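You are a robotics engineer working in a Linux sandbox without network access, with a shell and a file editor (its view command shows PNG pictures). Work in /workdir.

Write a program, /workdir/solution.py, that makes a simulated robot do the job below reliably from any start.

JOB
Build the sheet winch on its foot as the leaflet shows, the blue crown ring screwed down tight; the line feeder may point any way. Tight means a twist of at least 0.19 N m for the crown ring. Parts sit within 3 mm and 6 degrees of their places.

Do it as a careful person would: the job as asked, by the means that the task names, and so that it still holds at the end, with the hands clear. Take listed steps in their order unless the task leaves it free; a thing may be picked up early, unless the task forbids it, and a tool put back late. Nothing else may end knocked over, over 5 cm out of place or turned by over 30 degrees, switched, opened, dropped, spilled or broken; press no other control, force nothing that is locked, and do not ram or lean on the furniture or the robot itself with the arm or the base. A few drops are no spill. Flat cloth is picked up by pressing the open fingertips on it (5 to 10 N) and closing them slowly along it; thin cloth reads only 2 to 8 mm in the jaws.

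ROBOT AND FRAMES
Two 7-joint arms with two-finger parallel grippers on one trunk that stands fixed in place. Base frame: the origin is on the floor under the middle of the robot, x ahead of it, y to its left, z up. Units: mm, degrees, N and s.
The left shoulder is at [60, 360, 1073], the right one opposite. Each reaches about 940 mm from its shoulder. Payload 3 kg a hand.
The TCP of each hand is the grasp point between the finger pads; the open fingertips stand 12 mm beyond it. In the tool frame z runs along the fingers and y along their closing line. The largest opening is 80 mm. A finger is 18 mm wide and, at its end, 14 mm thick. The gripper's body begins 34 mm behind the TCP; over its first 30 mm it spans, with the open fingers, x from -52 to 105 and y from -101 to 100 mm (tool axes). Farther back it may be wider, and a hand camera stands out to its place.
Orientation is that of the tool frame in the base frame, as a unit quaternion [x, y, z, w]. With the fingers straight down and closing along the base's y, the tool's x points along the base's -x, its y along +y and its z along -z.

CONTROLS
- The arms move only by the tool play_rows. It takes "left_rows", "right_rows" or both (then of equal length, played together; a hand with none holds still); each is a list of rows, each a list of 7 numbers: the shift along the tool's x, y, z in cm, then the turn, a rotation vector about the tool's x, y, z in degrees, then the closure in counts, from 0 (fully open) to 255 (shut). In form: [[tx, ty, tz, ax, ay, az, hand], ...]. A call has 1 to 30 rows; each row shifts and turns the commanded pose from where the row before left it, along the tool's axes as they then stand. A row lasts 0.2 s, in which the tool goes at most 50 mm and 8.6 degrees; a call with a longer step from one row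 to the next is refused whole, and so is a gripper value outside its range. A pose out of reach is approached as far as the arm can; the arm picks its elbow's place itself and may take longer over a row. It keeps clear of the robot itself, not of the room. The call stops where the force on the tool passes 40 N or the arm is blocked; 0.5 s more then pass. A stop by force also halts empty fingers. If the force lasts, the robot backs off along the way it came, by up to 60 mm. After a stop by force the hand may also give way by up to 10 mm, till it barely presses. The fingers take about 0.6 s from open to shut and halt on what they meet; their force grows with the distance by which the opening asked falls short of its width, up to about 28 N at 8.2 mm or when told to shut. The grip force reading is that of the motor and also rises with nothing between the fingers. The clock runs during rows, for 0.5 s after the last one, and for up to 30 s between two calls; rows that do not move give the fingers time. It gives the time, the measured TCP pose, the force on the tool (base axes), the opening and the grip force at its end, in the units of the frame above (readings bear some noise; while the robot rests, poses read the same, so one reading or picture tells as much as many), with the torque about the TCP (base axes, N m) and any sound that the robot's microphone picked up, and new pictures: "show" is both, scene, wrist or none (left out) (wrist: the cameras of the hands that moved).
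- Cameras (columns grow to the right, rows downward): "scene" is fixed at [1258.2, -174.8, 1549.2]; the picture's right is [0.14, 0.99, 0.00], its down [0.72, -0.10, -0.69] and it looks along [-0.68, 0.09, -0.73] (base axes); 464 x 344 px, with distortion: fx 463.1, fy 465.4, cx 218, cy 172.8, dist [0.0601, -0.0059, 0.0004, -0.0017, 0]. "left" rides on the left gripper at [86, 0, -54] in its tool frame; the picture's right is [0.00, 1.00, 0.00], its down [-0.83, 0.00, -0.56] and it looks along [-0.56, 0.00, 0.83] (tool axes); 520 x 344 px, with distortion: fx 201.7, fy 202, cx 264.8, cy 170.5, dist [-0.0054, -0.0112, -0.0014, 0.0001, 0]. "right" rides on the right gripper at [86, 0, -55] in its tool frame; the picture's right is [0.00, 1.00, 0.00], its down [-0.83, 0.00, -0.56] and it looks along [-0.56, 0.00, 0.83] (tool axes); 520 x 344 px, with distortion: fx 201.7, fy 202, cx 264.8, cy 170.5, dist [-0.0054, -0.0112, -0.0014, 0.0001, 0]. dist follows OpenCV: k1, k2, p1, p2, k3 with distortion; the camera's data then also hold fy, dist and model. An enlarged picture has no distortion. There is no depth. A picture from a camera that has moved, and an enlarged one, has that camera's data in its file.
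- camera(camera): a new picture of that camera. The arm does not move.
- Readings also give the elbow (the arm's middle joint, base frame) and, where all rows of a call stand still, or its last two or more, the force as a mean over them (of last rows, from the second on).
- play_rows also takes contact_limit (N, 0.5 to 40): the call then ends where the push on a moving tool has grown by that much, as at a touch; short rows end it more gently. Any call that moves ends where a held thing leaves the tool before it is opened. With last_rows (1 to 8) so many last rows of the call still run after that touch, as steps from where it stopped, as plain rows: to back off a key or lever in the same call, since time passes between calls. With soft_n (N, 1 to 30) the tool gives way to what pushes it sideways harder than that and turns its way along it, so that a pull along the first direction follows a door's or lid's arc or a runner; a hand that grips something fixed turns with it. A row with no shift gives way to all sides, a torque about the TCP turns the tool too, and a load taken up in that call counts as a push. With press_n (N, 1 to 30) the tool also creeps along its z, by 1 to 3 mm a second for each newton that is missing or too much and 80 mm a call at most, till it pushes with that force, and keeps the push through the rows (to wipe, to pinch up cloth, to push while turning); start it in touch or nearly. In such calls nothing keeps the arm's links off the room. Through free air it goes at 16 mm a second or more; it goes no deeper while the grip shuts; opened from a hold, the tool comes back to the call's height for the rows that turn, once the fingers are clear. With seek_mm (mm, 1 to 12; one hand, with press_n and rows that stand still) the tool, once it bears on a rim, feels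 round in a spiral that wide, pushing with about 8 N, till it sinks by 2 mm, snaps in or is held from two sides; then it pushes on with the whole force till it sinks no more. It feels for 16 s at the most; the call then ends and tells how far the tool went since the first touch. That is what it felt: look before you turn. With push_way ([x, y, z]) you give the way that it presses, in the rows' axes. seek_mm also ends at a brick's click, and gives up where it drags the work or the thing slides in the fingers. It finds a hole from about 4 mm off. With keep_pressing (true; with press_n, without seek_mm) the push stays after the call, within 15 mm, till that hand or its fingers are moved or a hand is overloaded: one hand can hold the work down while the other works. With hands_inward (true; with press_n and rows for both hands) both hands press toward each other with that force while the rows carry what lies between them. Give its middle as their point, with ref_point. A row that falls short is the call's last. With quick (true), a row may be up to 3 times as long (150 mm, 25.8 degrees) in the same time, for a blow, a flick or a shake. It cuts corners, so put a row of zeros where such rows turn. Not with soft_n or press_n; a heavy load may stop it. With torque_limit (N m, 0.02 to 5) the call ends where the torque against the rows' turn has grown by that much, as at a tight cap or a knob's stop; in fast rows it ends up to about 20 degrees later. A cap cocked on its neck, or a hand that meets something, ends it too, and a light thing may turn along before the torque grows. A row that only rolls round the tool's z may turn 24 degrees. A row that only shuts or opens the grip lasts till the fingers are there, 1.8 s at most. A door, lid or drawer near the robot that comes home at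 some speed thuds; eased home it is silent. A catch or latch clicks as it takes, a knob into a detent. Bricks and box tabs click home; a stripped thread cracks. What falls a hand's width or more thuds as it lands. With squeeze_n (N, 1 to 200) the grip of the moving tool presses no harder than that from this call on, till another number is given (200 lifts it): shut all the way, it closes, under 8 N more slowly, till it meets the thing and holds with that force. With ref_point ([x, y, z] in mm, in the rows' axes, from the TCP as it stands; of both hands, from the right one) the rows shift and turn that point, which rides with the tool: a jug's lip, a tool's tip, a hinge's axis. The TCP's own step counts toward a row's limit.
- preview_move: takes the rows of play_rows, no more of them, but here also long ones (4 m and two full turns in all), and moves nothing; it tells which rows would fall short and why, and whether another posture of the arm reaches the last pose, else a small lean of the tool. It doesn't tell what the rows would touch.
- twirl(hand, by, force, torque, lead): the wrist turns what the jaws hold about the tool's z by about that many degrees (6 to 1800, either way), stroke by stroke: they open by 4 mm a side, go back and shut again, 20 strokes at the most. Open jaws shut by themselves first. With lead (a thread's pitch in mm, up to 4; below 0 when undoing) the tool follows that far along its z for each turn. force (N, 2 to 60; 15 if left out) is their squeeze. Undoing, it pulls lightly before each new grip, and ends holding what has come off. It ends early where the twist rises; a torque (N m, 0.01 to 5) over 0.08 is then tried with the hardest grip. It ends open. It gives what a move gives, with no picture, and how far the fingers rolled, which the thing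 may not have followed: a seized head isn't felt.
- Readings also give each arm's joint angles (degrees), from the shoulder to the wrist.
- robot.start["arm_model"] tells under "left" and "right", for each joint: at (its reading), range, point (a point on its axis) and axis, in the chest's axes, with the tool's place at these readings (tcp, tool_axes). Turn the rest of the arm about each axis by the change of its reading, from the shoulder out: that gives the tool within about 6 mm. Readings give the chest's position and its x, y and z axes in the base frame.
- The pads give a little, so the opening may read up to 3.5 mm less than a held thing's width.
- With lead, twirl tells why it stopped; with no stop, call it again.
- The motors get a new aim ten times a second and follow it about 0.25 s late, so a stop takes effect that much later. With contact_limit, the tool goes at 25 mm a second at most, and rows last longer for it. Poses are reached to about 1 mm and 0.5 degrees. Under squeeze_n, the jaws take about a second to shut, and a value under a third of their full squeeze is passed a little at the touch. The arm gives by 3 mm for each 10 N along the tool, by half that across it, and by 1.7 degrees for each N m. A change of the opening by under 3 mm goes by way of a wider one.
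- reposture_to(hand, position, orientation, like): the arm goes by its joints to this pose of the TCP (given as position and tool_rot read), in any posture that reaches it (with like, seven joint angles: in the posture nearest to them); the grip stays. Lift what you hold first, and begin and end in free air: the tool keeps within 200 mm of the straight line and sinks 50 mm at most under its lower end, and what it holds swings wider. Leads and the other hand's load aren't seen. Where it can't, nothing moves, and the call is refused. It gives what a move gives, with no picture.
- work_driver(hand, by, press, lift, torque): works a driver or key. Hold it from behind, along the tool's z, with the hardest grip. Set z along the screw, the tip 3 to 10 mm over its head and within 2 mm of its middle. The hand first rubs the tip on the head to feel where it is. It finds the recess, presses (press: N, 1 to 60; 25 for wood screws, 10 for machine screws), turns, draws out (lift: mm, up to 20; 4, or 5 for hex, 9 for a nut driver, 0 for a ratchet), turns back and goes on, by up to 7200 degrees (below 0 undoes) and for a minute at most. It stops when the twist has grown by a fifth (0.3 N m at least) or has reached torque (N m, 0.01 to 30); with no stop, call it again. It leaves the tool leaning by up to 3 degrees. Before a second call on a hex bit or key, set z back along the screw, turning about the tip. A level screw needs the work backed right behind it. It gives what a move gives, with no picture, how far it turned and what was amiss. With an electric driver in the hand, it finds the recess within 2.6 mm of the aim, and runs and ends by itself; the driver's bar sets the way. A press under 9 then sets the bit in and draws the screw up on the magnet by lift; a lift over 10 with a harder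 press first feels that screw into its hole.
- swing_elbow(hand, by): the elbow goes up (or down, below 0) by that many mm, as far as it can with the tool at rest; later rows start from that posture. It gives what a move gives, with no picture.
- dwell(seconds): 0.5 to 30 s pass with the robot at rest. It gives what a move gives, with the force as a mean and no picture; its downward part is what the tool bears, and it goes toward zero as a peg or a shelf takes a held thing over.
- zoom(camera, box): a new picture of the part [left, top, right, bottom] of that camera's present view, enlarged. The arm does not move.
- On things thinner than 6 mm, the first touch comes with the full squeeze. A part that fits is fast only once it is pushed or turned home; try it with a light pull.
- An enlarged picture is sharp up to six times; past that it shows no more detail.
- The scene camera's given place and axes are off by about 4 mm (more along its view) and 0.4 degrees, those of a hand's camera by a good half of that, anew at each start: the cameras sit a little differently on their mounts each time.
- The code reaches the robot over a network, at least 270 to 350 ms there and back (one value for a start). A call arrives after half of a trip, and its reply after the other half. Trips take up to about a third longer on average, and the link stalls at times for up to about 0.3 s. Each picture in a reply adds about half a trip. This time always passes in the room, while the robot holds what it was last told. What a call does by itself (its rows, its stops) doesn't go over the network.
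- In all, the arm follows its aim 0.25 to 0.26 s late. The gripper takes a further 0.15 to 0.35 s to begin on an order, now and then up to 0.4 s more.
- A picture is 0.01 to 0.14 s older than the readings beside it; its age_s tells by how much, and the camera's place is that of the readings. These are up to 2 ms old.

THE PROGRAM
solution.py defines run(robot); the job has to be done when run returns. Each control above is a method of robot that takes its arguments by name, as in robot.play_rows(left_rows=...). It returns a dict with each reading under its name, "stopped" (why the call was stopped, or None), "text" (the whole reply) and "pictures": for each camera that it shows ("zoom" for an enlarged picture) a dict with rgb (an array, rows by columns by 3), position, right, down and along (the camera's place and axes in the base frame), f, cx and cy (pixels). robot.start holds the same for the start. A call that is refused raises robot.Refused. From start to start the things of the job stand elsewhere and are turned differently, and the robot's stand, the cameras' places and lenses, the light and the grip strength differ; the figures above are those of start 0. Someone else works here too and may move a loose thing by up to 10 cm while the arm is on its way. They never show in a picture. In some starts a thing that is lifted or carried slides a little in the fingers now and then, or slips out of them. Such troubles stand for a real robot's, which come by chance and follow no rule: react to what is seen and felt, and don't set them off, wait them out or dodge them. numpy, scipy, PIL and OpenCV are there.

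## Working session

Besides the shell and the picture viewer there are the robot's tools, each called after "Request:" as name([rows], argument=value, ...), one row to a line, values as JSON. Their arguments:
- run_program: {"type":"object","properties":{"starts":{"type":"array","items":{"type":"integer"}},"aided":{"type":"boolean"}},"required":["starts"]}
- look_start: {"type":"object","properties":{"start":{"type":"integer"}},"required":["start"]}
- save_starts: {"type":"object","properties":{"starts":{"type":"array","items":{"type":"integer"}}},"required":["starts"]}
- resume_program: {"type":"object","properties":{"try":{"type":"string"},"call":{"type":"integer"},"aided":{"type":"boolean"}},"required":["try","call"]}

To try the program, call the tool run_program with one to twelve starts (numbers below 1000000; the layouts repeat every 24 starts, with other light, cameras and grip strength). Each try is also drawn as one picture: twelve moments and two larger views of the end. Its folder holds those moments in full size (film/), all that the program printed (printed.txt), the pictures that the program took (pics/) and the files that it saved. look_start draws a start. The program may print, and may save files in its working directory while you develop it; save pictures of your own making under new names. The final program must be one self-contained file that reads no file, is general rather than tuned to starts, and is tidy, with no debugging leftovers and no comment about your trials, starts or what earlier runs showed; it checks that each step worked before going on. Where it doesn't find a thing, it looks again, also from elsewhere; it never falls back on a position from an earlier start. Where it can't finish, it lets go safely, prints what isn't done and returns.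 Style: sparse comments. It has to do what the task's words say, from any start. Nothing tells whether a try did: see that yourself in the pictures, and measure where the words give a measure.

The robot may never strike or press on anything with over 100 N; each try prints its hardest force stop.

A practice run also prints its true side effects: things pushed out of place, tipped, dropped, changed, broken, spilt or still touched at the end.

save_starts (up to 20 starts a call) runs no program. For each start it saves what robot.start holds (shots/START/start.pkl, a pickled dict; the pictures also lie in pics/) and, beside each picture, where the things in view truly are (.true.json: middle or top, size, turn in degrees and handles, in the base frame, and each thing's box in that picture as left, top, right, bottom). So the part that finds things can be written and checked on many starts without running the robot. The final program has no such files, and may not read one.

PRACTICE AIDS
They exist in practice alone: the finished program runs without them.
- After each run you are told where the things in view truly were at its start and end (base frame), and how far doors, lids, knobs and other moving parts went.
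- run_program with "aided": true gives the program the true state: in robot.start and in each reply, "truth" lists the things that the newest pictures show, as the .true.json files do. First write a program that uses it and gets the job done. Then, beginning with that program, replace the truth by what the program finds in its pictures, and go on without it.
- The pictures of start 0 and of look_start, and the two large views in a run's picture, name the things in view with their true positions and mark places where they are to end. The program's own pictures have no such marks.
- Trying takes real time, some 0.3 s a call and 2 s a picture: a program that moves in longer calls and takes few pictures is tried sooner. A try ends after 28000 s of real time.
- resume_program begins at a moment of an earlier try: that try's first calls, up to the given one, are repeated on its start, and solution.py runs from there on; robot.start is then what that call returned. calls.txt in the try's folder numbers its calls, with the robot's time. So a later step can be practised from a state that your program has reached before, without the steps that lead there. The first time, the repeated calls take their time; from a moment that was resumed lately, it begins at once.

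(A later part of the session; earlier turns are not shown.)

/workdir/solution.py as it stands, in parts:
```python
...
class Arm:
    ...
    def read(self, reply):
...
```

Request:
run_program(starts=[144,145,146,147,148,149,150,151,152,153,154,155], aided=false)

```text
start 144: the program ran to its end; ended at 1178 s after 665 calls; force stops 0; side effects: wn cage0 on the floor; picture: runs/035_start144/film.png
truly, at the start (base frame, mm): gear pin middle [819.0, -148.0, 738.0], turned 82.0 degrees; winch gear middle [428.0, -4.0, 732.0], turned -59.0 degrees; roller cage middle [288.0, 198.0, 736.0], turned 133.0 degrees; gear pin middle [401.0, 102.0, 738.0], turned 89.0 degrees; winch gear middle [322.0, 94.0, 732.0], turned -146.0 degrees; roller cage middle [320.0, -34.0, 736.0], turned -68.0 degrees; thrust ring middle [471.0, 174.0, 729.0], turned -103.0 degrees; bearing spacer middle [406.0, -77.0, 730.0], turned -17.0 degrees; winch drum middle [819.0, 156.0, 765.0], turned -10.0 degrees; tailing jaw middle [816.0, -36.0, 739.0], turned 164.0 degrees; line feeder middle [614.0, -164.0, 730.0], turned -171.0 degrees; drive shaft middle [620.0, -110.0, 799.0], turned 0.0 degrees; crown ring middle [771.0, -125.0, 734.0], turned -4.0 degrees; leaflet middle [528.0, 355.0, 858.0], turned 3.0 degrees; winch parts block middle [610.0, -110.0, 748.0], turned 0.0 degrees
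truly, at the end (base frame, mm): winch gear middle [573.0, 51.0, 754.0], turned 171.0 degrees; gear pin middle [573.0, 50.0, 751.0], turned 35.0 degrees; winch gear middle [647.0, 50.0, 754.0], turned -86.0 degrees; roller cage middle [610.0, 50.0, 785.0], turned -109.0 degrees; thrust ring middle [610.0, 50.0, 770.0], turned -109.0 degrees; bearing spacer middle [610.0, 50.0, 801.0], turned -6.0 degrees; winch drum middle [819.0, 156.0, 765.0], turned -10.0 degrees; tailing jaw middle [816.0, -36.0, 739.0], turned 164.0 degrees; line feeder middle [614.0, -164.0, 730.0], turned -171.0 degrees; drive shaft middle [620.0, -110.0, 799.0], turned 0.0 degrees; crown ring middle [771.0, -125.0, 734.0], turned -4.0 degrees
Not done: roller cage, drum, tailing jaw, line feeder, drive shaft, crown ring, tightening the crown ring. Last trouble: the roller cage is not in sight
MB 294 built 7 tight False t 1177.8 ['7:l; the commanded pose is now the measured one', '7:the roller cage is not in sight', '7:the roller cage is not in sight', '7:the roller cage is not in sight']

start 145: the program ran to its end; ended at 821 s after 400 calls; force stops 0; side effects: none; picture: runs/035_start145/film.png
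truly, at the start (base frame, mm): gear pin middle [477.0, 104.0, 738.0], turned 142.0 degrees; winch gear middle [382.0, -172.0, 732.0], turned -87.0 degrees; roller cage middle [544.0, 197.0, 736.0], turned -57.0 degrees; gear pin middle [775.0, 7.0, 738.0], turned 57.0 degrees; winch gear middle [326.0, 87.0, 732.0], turned -115.0 degrees; roller cage middle [417.0, -22.0, 736.0], turned 158.0 degrees; thrust ring middle [339.0, -30.0, 729.0], turned -115.0 degrees; bearing spacer middle [415.0, 80.0, 730.0], turned -138.0 degrees; winch drum middle [813.0, 149.0, 765.0], turned -97.0 degrees; tailing jaw middle [838.0, -3.0, 739.0], turned 5.0 degrees; line feeder middle [469.0, -54.0, 730.0], turned -146.0 degrees; drive shaft middle [578.0, -123.0, 799.0], turned -4.0 degrees; crown ring middle [750.0, -91.0, 734.0], turned 94.0 degrees; leaflet middle [629.0, 354.0, 858.0], turned -4.0 degrees; winch parts block middle [568.0, -122.0, 748.0], turned -4.0 degrees
truly, at the end (base frame, mm): gear pin middle [647.0, 51.0, 750.0], turned 99.0 degrees; winch gear middle [647.0, 51.0, 754.0], turned -129.0 degrees; roller cage middle [611.0, 50.0, 817.0], turned 179.0 degrees; gear pin middle [573.0, 50.0, 750.0], turned 3.0 degrees; roller cage middle [610.0, 50.0, 785.0], turned 153.0 degrees; bearing spacer middle [610.0, 50.0, 801.0], turned -142.0 degrees; winch drum middle [611.0, 50.0, 789.0], turned -103.0 degrees; tailing jaw middle [610.0, 50.0, 842.0], turned 11.0 degrees; line feeder middle [597.0, 47.0, 849.0], turned -167.0 degrees; drive shaft middle [609.0, 50.0, 817.0], turned -10.0 degrees; crown ring middle [610.0, 50.0, 875.0], turned 94.0 degrees
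MB 269 built 13 tight True t 820.8 []

start 146: the program ran to its end; ended at 840 s after 433 calls; force stops 0; side effects: none; picture: runs/035_start146/film.png
truly, at the start (base frame, mm): gear pin middle [729.0, -43.0, 738.0], turned -132.0 degrees; winch gear middle [448.0, 65.0, 732.0], turned 173.0 degrees; roller cage middle [365.0, -24.0, 736.0], turned -167.0 degrees; gear pin middle [595.0, -69.0, 738.0], turned 73.0 degrees; winch gear middle [404.0, 235.0, 732.0], turned 92.0 degrees; roller cage middle [444.0, -23.0, 736.0], turned -59.0 degrees; thrust ring middle [488.0, 183.0, 729.0], turned -139.0 degrees; bearing spacer middle [322.0, 229.0, 730.0], turned 58.0 degrees; winch drum middle [797.0, 138.0, 765.0], turned -55.0 degrees; tailing jaw middle [828.0, -31.0, 739.0], turned -29.0 degrees; line feeder middle [339.0, -107.0, 730.0], turned -79.0 degrees; drive shaft middle [620.0, -110.0, 799.0], turned 0.0 degrees; crown ring middle [847.0, -132.0, 734.0], turned 79.0 degrees; leaflet middle [658.0, 374.0, 858.0], turned -1.0 degrees; winch parts block middle [610.0, -110.0, 748.0], turned 0.0 degrees
truly, at the end (base frame, mm): gear pin middle [573.0, 50.0, 750.0], turned -125.0 degrees; winch gear middle [573.0, 50.0, 754.0], turned 169.0 degrees; roller cage middle [611.0, 50.0, 817.0], turned -166.0 degrees; gear pin middle [647.0, 51.0, 751.0], turned -55.0 degrees; winch gear middle [646.0, 51.0, 754.0], turned 121.0 degrees; roller cage middle [610.0, 50.0, 785.0], turned -59.0 degrees; thrust ring middle [610.0, 50.0, 770.0], turned -153.0 degrees; winch drum middle [611.0, 49.0, 789.0], turned -55.0 degrees; tailing jaw middle [610.0, 50.0, 842.0], turned -23.0 degrees; line feeder middle [612.0, 37.0, 849.0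], turned -84.0 degrees; drive shaft middle [610.0, 51.0, 817.0], turned -6.0 degrees; crown ring middle [610.0, 50.0, 875.0], turned 80.0 degrees
MB 275 built 13 tight True t 839.4 ['2:the gear is not where it was']

start 147: the program ran to its end; ended at 882 s after 440 calls; force stops 0; side effects: none; picture: runs/035_start147/film.png
truly, at the start (base frame, mm): gear pin middle [649.0, 140.0, 738.0], turned -52.0 degrees; winch gear middle [340.0, -150.0, 732.0], turned -172.0 degrees; roller cage middle [536.0, 200.0, 736.0], turned 167.0 degrees; gear pin middle [781.0, -131.0, 738.0], turned -35.0 degrees; winch gear middle [424.0, 170.0, 732.0], turned 172.0 degrees; roller cage middle [398.0, -72.0, 736.0], turned 2.0 degrees; thrust ring middle [370.0, 22.0, 729.0], turned -16.0 degrees; bearing spacer middle [463.0, -25.0, 730.0], turned 64.0 degrees; winch drum middle [805.0, 143.0, 765.0], turned -114.0 degrees; tailing jaw middle [804.0, -11.0, 739.0], turned -10.0 degrees; line feeder middle [440.0, 96.0, 730.0], turned -85.0 degrees; drive shaft middle [633.0, -128.0, 799.0], turned 9.0 degrees; crown ring middle [860.0, -132.0, 734.0], turned 110.0 degrees; leaflet middle [620.0, 351.0, 858.0], turned 3.0 degrees; winch parts block middle [623.0, -130.0, 748.0], turned 9.0 degrees
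truly, at the end (base frame, mm): gear pin middle [647.0, 50.0, 751.0], turned -96.0 degrees; roller cage middle [609.0, 50.0, 817.0], turned 167.0 degrees; gear pin middle [573.0, 50.0, 750.0], turned 162.0 degrees; bearing spacer middle [610.0, 50.0, 801.0], turned 68.0 degrees; winch drum middle [609.0, 49.0, 789.0], turned -121.0 degrees; tailing jaw middle [611.0, 50.0, 842.0], turned -3.0 degrees; line feeder middle [611.0, 37.0, 849.0], turned -83.0 degrees; drive shaft middle [610.0, 50.0, 817.0], turned 15.0 degrees; crown ring middle [610.0, 50.0, 875.0], turned 97.0 degrees
MB 272 built 13 tight True t 881.9 ['6:the bearing spacer is not where it was']

start 148: the program ran to its end; ended at 795 s after 394 calls; force stops 0; side effects: none; picture: runs/035_start148/film.png
truly, at the start (base frame, mm): gear pin middle [408.0, 48.0, 738.0], turned 178.0 degrees; winch gear middle [329.0, 90.0, 732.0], turned -40.0 degrees; roller cage middle [427.0, -29.0, 736.0], turned -172.0 degrees; gear pin middle [481.0, -12.0, 738.0], turned 117.0 degrees; winch gear middle [436.0, -125.0, 732.0], turned -100.0 degrees; roller cage middle [457.0, 174.0, 736.0], turned 97.0 degrees; thrust ring middle [543.0, 208.0, 729.0], turned 177.0 degrees; bearing spacer middle [467.0, 51.0, 730.0], turned 119.0 degrees; winch drum middle [813.0, 133.0, 765.0], turned -19.0 degrees; tailing jaw middle [791.0, -123.0, 739.0], turned 4.0 degrees; line feeder middle [643.0, 215.0, 730.0], turned -89.0 degrees; drive shaft middle [614.0, -109.0, 799.0], turned 0.0 degrees; crown ring middle [828.0, -22.0, 734.0], turned 11.0 degrees; leaflet middle [676.0, 367.0, 858.0], turned -2.0 degrees; winch parts block middle [604.0, -109.0, 748.0], turned 0.0 degrees
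truly, at the end (base frame, mm): gear pin middle [647.0, 50.0, 751.0], turned -87.0 degrees; roller cage middle [610.0, 50.0, 785.0], turned -165.0 degrees; gear pin middle [573.0, 50.0, 751.0], turned 180.0 degrees; winch gear middle [574.0, 49.0, 754.0], turned 170.0 degrees; roller cage middle [610.0, 50.0, 817.0], turned 93.0 degrees; thrust ring middle [610.0, 50.0, 770.0], turned 75.0 degrees; bearing spacer middle [610.0, 50.0, 801.0], turned 126.0 degrees; winch drum middle [611.0, 50.0, 789.0], turned -13.0 degrees; tailing jaw middle [610.0, 50.0, 842.0], turned 5.0 degrees; line feeder middle [601.0, 41.0, 849.0], turned -132.0 degrees; drive shaft middle [609.0, 50.0, 817.0], turned 0.0 degrees; crown ring middle [610.0, 50.0, 875.0], turned 7.0 degrees
MB 269 built 13 tight True t 794.6 []

start 149: the program ran to its end; ended at 919 s after 452 calls; force stops 0; side effects: none; picture: runs/035_start149/film.png
truly, at the start (base frame, mm): gear pin middle [554.0, 244.0, 738.0], turned 143.0 degrees; winch gear middle [852.0, 222.0, 732.0], turned 97.0 degrees; roller cage middle [747.0, 208.0, 736.0], turned 126.0 degrees; gear pin middle [792.0, 139.0, 738.0], turned 135.0 degrees; winch gear middle [560.0, 164.0, 732.0], turned -118.0 degrees; roller cage middle [604.0, 290.0, 736.0], turned 12.0 degrees; thrust ring middle [662.0, 148.0, 729.0], turned -102.0 degrees; bearing spacer middle [856.0, 300.0, 730.0], turned -155.0 degrees; winch drum middle [822.0, -187.0, 765.0], turned -113.0 degrees; tailing jaw middle [668.0, -206.0, 739.0], turned -86.0 degrees; line feeder middle [620.0, -8.0, 740.0], turned 104.0 degrees; drive shaft middle [572.0, -67.0, 799.0], turned -92.0 degrees; crown ring middle [530.0, -249.0, 734.0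], turned -81.0 degrees; winch parts block middle [573.0, -57.0, 748.0], turned -92.0 degrees; pump housing middle [702.0, -385.0, 753.0], turned -90.0 degrees; housing nut middle [590.0, -490.0, 739.0], turned -90.0 degrees
truly, at the end (base frame, mm): gear pin middle [750.0, -47.0, 751.0], turned 142.0 degrees; winch gear middle [751.0, 26.0, 754.0], turned -56.0 degrees; roller cage middle [750.0, -11.0, 785.0], turned 79.0 degrees; gear pin middle [751.0, 27.0, 751.0], turned 125.0 degrees; winch gear middle [751.0, -46.0, 754.0], turned -168.0 degrees; roller cage middle [750.0, -11.0, 817.0], turned -24.0 degrees; thrust ring middle [750.0, -10.0, 770.0], turned 77.0 degrees; bearing spacer middle [750.0, -10.0, 801.0], turned -164.0 degrees; winch drum middle [750.0, -11.0, 789.0], turned -113.0 degrees; tailing jaw middle [750.0, -9.0, 842.0], turned -80.0 degrees; line feeder middle [762.0, -4.0, 849.0], turned 29.0 degrees; drive shaft middle [750.0, -10.0, 817.0], turned -101.0 degrees; crown ring middle [750.0, -10.0, 875.0], turned -85.0 degrees
MB 272 built 13 tight True t 919.2 []

start 150: the program ran to its end; ended at 1096 s after 524 calls; force stops 0; side effects: none; picture: runs/035_start150/film.png
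truly, at the start (base frame, mm): gear pin middle [474.0, 86.0, 738.0], turned 65.0 degrees; winch gear middle [394.0, 23.0, 732.0], turned 53.0 degrees; roller cage middle [497.0, -64.0, 736.0], turned -176.0 degrees; gear pin middle [339.0, 37.0, 738.0], turned 169.0 degrees; winch gear middle [371.0, 104.0, 732.0], turned -60.0 degrees; roller cage middle [387.0, 261.0, 736.0], turned -59.0 degrees; thrust ring middle [536.0, 284.0, 729.0], turned 178.0 degrees; bearing spacer middle [478.0, 135.0, 730.0], turned -104.0 degrees; winch drum middle [812.0, 236.0, 765.0], turned -78.0 degrees; tailing jaw middle [755.0, -9.0, 739.0], turned 21.0 degrees; line feeder middle [545.0, 264.0, 732.0], turned 14.0 degrees; drive shaft middle [571.0, 17.0, 799.0], turned 0.0 degrees; crown ring middle [846.0, -30.0, 734.0], turned -84.0 degrees; leaflet middle [606.0, 439.0, 858.0], turned -4.0 degrees; winch parts block middle [561.0, 17.0, 748.0], turned 0.0 degrees
truly, at the end (base frame, mm): gear pin middle [647.0, 150.0, 750.0], turned 60.0 degrees; winch gear middle [573.0, 150.0, 754.0], turned -38.0 degrees; roller cage middle [609.0, 150.0, 817.0], turned 175.0 degrees; gear pin middle [573.0, 150.0, 750.0], turned -65.0 degrees; winch gear middle [647.0, 150.0, 754.0], turned 18.0 degrees; roller cage middle [609.0, 150.0, 785.0], turned -71.0 degrees; thrust ring middle [610.0, 150.0, 770.0], turned -84.0 degrees; bearing spacer middle [609.0, 150.0, 801.0], turned -84.0 degrees; winch drum middle [608.0, 150.0, 789.0], turned 125.0 degrees; tailing jaw middle [611.0, 150.0, 842.0], turned 22.0 degrees; line feeder middle [597.0, 153.0, 849.0], turned 166.0 degrees; drive shaft middle [609.0, 150.0, 817.0], turned -12.0 degrees; crown ring middle [610.0, 150.0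, 875.0], turned -84.0 degrees
MB 259 built 13 tight True t 1096.0 ['4:l; the commanded pose is now the measured one']

start 151: the program ran to its end; ended at 1099 s after 564 calls; force stops 0; side effects: none; picture: runs/035_start151/film.png
truly, at the start (base frame, mm): gear pin middle [426.0, 281.0, 738.0], turned 66.0 degrees; winch gear middle [315.0, 187.0, 732.0], turned -40.0 degrees; roller cage middle [313.0, 8.0, 736.0], turned -74.0 degrees; gear pin middle [588.0, -71.0, 738.0], turned -50.0 degrees; winch gear middle [482.0, 93.0, 732.0], turned -135.0 degrees; roller cage middle [481.0, 309.0, 736.0], turned -148.0 degrees; thrust ring middle [422.0, 177.0, 729.0], turned 15.0 degrees; bearing spacer middle [494.0, 196.0, 730.0], turned 156.0 degrees; winch drum middle [822.0, 197.0, 765.0], turned 84.0 degrees; tailing jaw middle [839.0, 55.0, 739.0], turned -8.0 degrees; line feeder middle [379.0, 77.0, 730.0], turned -65.0 degrees; drive shaft middle [596.0, -11.0, 799.0], turned 4.0 degrees; crown ring middle [820.0, -46.0, 734.0], turned -110.0 degrees; leaflet middle [564.0, 456.0, 858.0], turned 0.0 degrees; winch parts block middle [586.0, -12.0, 748.0], turned 4.0 degrees
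truly, at the end (base frame, mm): gear pin middle [573.0, 149.0, 751.0], turned -146.0 degrees; winch gear middle [573.0, 149.0, 754.0], turned 92.0 degrees; roller cage middle [610.0, 150.0, 785.0], turned -101.0 degrees; gear pin middle [647.0, 150.0, 751.0], turned -55.0 degrees; winch gear middle [648.0, 151.0, 754.0], turned -26.0 degrees; roller cage middle [610.0, 150.0, 817.0], turned -171.0 degrees; thrust ring middle [610.0, 150.0, 770.0], turned 12.0 degrees; bearing spacer middle [610.0, 150.0, 801.0], turned 159.0 degrees; winch drum middle [610.0, 149.0, 789.0], turned 102.0 degrees; tailing jaw middle [610.0, 150.0, 842.0], turned 4.0 degrees; line feeder middle [624.0, 150.0, 849.0], turned 1.0 degrees; drive shaft middle [610.0, 149.0, 817.0], turned 7.0 degrees; crown ring middle [610.0, 150.0, 875.0], turned -110.0 degrees
MB 271 built 13 tight True t 1099.2 ['3:l; the commanded pose is now the measured one', '5:l; the commanded pose is now the measured one', '7:ler cage cannot reach its place as it is held']

start 152: the program ran to its end; ended at 854 s after 434 calls; force stops 0; side effects: none; picture: runs/035_start152/film.png
truly, at the start (base frame, mm): gear pin middle [400.0, -63.0, 738.0], turned 127.0 degrees; winch gear middle [456.0, -107.0, 732.0], turned -113.0 degrees; roller cage middle [333.0, 207.0, 736.0], turned 22.0 degrees; gear pin middle [355.0, -106.0, 738.0], turned -73.0 degrees; winch gear middle [423.0, 105.0, 732.0], turned 177.0 degrees; roller cage middle [427.0, -18.0, 736.0], turned 177.0 degrees; thrust ring middle [601.0, 185.0, 729.0], turned 146.0 degrees; bearing spacer middle [459.0, 193.0, 730.0], turned -67.0 degrees; winch drum middle [812.0, 149.0, 765.0], turned 159.0 degrees; tailing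 jaw middle [856.0, -11.0, 739.0], turned 59.0 degrees; line feeder middle [794.0, -145.0, 730.0], turned -26.0 degrees; drive shaft middle [650.0, -122.0, 799.0], turned 4.0 degrees; crown ring middle [830.0, -124.0, 734.0], turned 149.0 degrees; leaflet middle [606.0, 365.0, 858.0], turned 2.0 degrees; winch parts block middle [640.0, -122.0, 748.0], turned 4.0 degrees
truly, at the end (base frame, mm): gear pin middle [648.0, 50.0, 751.0], turned 135.0 degrees; winch gear middle [648.0, 50.0, 754.0], turned -155.0 degrees; roller cage middle [611.0, 50.0, 817.0], turned 22.0 degrees; gear pin middle [573.0, 50.0, 750.0], turned -56.0 degrees; winch gear middle [573.0, 49.0, 754.0], turned -51.0 degrees; roller cage middle [611.0, 50.0, 785.0], turned -177.0 degrees; thrust ring middle [611.0, 50.0, 770.0], turned 146.0 degrees; bearing spacer middle [610.0, 50.0, 801.0], turned -61.0 degrees; winch drum middle [611.0, 50.0, 789.0], turned -141.0 degrees; tailing jaw middle [610.0, 49.0, 842.0], turned 53.0 degrees; line feeder middle [623.0, 45.0, 849.0], turned -23.0 degrees; drive shaft middle [610.0, 49.0, 817.0], turned 9.0 degrees; crown ring middle [610.0, 50.0, 875.0], turned 149.0 degrees
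MB 265 built 13 tight True t 854.1 []

start 153: the program ran to its end; ended at 1021 s after 495 calls; force stops 0; side effects: none; picture: runs/035_start153/film.png
truly, at the start (base frame, mm): gear pin middle [380.0, -33.0, 738.0], turned 159.0 degrees; winch gear middle [448.0, -60.0, 732.0], turned -8.0 degrees; roller cage middle [332.0, 207.0, 736.0], turned 117.0 degrees; gear pin middle [574.0, -54.0, 738.0], turned -62.0 degrees; winch gear middle [616.0, 198.0, 732.0], turned -38.0 degrees; roller cage middle [432.0, -146.0, 736.0], turned -113.0 degrees; thrust ring middle [495.0, 204.0, 729.0], turned 12.0 degrees; bearing spacer middle [487.0, 38.0, 730.0], turned 118.0 degrees; winch drum middle [811.0, 150.0, 765.0], turned -170.0 degrees; tailing jaw middle [860.0, -123.0, 739.0], turned -4.0 degrees; line feeder middle [687.0, -49.0, 747.0], turned -13.0 degrees; drive shaft middle [620.0, -110.0, 799.0], turned 0.0 degrees; crown ring middle [765.0, -164.0, 734.0], turned 78.0 degrees; leaflet middle [550.0, 367.0, 858.0], turned -5.0 degrees; winch parts block middle [610.0, -110.0, 748.0], turned 0.0 degrees
truly, at the end (base frame, mm): winch gear middle [572.0, 50.0, 754.0], turned -141.0 degrees; gear pin middle [647.0, 50.0, 751.0], turned 167.0 degrees; winch gear middle [647.0, 49.0, 754.0], turned 53.0 degrees; roller cage middle [609.0, 50.0, 785.0], turned -115.0 degrees; thrust ring middle [610.0, 50.0, 770.0], turned 6.0 degrees; bearing spacer middle [610.0, 50.0, 801.0], turned 118.0 degrees; winch drum middle [610.0, 49.0, 789.0], turned 179.0 degrees; tailing jaw middle [610.0, 50.0, 842.0], turned -5.0 degrees; line feeder middle [613.0, 38.0, 849.0], turned -72.0 degrees; drive shaft middle [611.0, 50.0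, 817.0], turned 0.0 degrees; crown ring middle [610.0, 50.0, 875.0], turned 54.0 degrees
MB 266 built 13 tight True t 1020.4 ['0:e feeder cannot reach its place as it is held']

start 154: the program ran to its end; ended at 801 s after 384 calls; force stops 0; side effects: none; picture: runs/035_start154/film.png
truly, at the start (base frame, mm): gear pin middle [577.0, -159.0, 738.0], turned -140.0 degrees; winch gear middle [583.0, 164.0, 732.0], turned 86.0 degrees; roller cage middle [775.0, 166.0, 736.0], turned -52.0 degrees; gear pin middle [590.0, 300.0, 738.0], turned 105.0 degrees; winch gear middle [652.0, 247.0, 732.0], turned 41.0 degrees; roller cage middle [779.0, 264.0, 736.0], turned 80.0 degrees; thrust ring middle [873.0, 177.0, 729.0], turned 2.0 degrees; bearing spacer middle [886.0, 103.0, 730.0], turned -55.0 degrees; winch drum middle [822.0, -210.0, 765.0], turned 17.0 degrees; tailing jaw middle [650.0, -177.0, 739.0], turned -93.0 degrees; line feeder middle [572.0, -310.0, 730.0], turned 63.0 degrees; drive shaft middle [600.0, -14.0, 799.0], turned -95.0 degrees; crown ring middle [549.0, -246.0, 734.0], turned 103.0 degrees; winch parts block middle [601.0, -4.0, 748.0], turned -95.0 degrees; pump housing middle [702.0, -385.0, 753.0], turned -90.0 degrees
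truly, at the end (base frame, mm): gear pin middle [750.0, -48.0, 751.0], turned -11.0 degrees; winch gear middle [750.0, -48.0, 754.0], turned 35.0 degrees; roller cage middle [751.0, -10.0, 785.0], turned -163.0 degrees; gear pin middle [750.0, 27.0, 751.0], turned 158.0 degrees; winch gear middle [750.0, 26.0, 754.0], turned 97.0 degrees; roller cage middle [750.0, -10.0, 817.0], turned -26.0 degrees; thrust ring middle [750.0, -10.0, 770.0], turned -45.0 degrees; bearing spacer middle [751.0, -10.0, 801.0], turned -64.0 degrees; winch drum middle [751.0, -11.0, 789.0], turned 15.0 degrees; tailing jaw middle [749.0, -10.0, 842.0], turned -87.0 degrees; line feeder middle [756.0, 2.0, 849.0], turned 66.0 degrees; drive shaft middle [751.0, -10.0, 817.0], turned -96.0 degrees; crown ring middle [750.0, -10.0, 875.0], turned 98.0 degrees
MB 265 built 13 tight True t 800.4 []

start 155: the program ran to its end; ended at 928 s after 456 calls; force stops 0; side effects: none; picture: runs/035_start155/film.png
truly, at the start (base frame, mm): gear pin middle [444.0, -140.0, 738.0], turned 152.0 degrees; winch gear middle [361.0, -175.0, 732.0], turned 135.0 degrees; roller cage middle [429.0, 284.0, 736.0], turned 115.0 degrees; gear pin middle [586.0, -63.0, 738.0], turned 101.0 degrees; winch gear middle [366.0, -103.0, 732.0], turned 0.0 degrees; roller cage middle [331.0, 56.0, 736.0], turned -83.0 degrees; thrust ring middle [417.0, 163.0, 729.0], turned -158.0 degrees; bearing spacer middle [517.0, 167.0, 730.0], turned -159.0 degrees; winch drum middle [835.0, 73.0, 765.0], turned -6.0 degrees; tailing jaw middle [435.0, 13.0, 739.0], turned -115.0 degrees; line feeder middle [473.0, 141.0, 730.0], turned -53.0 degrees; drive shaft middle [625.0, -137.0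, 799.0], turned -4.0 degrees; crown ring middle [813.0, -125.0, 734.0], turned 47.0 degrees; winch parts block middle [615.0, -136.0, 748.0], turned -4.0 degrees; leaflet middle [695.0, 318.0, 858.0], turned -2.0 degrees
truly, at the end (base frame, mm): gear pin middle [647.0, 50.0, 751.0], turned 176.0 degrees; winch gear middle [573.0, 50.0, 754.0], turned 102.0 degrees; roller cage middle [610.0, 50.0, 817.0], turned 116.0 degrees; gear pin middle [573.0, 50.0, 750.0], turned 31.0 degrees; winch gear middle [648.0, 50.0, 754.0], turned 89.0 degrees; roller cage middle [610.0, 50.0, 785.0], turned -79.0 degrees; thrust ring middle [610.0, 50.0, 770.0], turned -158.0 degrees; bearing spacer middle [610.0, 50.0, 801.0], turned -159.0 degrees; winch drum middle [610.0, 50.0, 789.0], turned 0.0 degrees; tailing jaw middle [611.0, 50.0, 842.0], turned -115.0 degrees; line feeder middle [622.0, 50.0, 849.0], turned 1.0 degrees; drive shaft middle [609.0, 50.0, 817.0], turned -8.0 degrees; crown ring middle [610.0, 50.0, 875.0], turned 41.0 degrees
MB 265 built 13 tight True t 928.3 ['0:l; the commanded pose is now the measured one']
```

```bash
cd /workdir; bash dev/build.sh; wc solution.py; grep -n -i "debug\|fault\|truth\|open(\|start [0-9]" solution.py | head -30; python3 -c "import ast;ast.parse(open('solution.py').read());print('ok')"; cat dev/build.sh
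```

```text
1775 solution.py
 1775 10893 90307 solution.py
178:    bulk: list = field(default_factory=list)
179:    holes: list = field(default_factory=list)
469:    random = np.random.default_rng(0)
680:    return max(found, key=lambda fit: fit.match, default=None)
ok
#!/bin/bash
# build.sh [debug]: concatenates the sources into solution.py
cd /workdir; cat dev/p1_base.py dev/p2_shapes.py dev/p3_vision.py dev/p4_arm.py dev/p5_plan.py dev/p6_job.py > solution.py
[ -n "$1" ] && cat dev/debug.py >> solution.py
python -c "import ast;ast.parse(open('solution.py').read())"; wc -l solution.py
```

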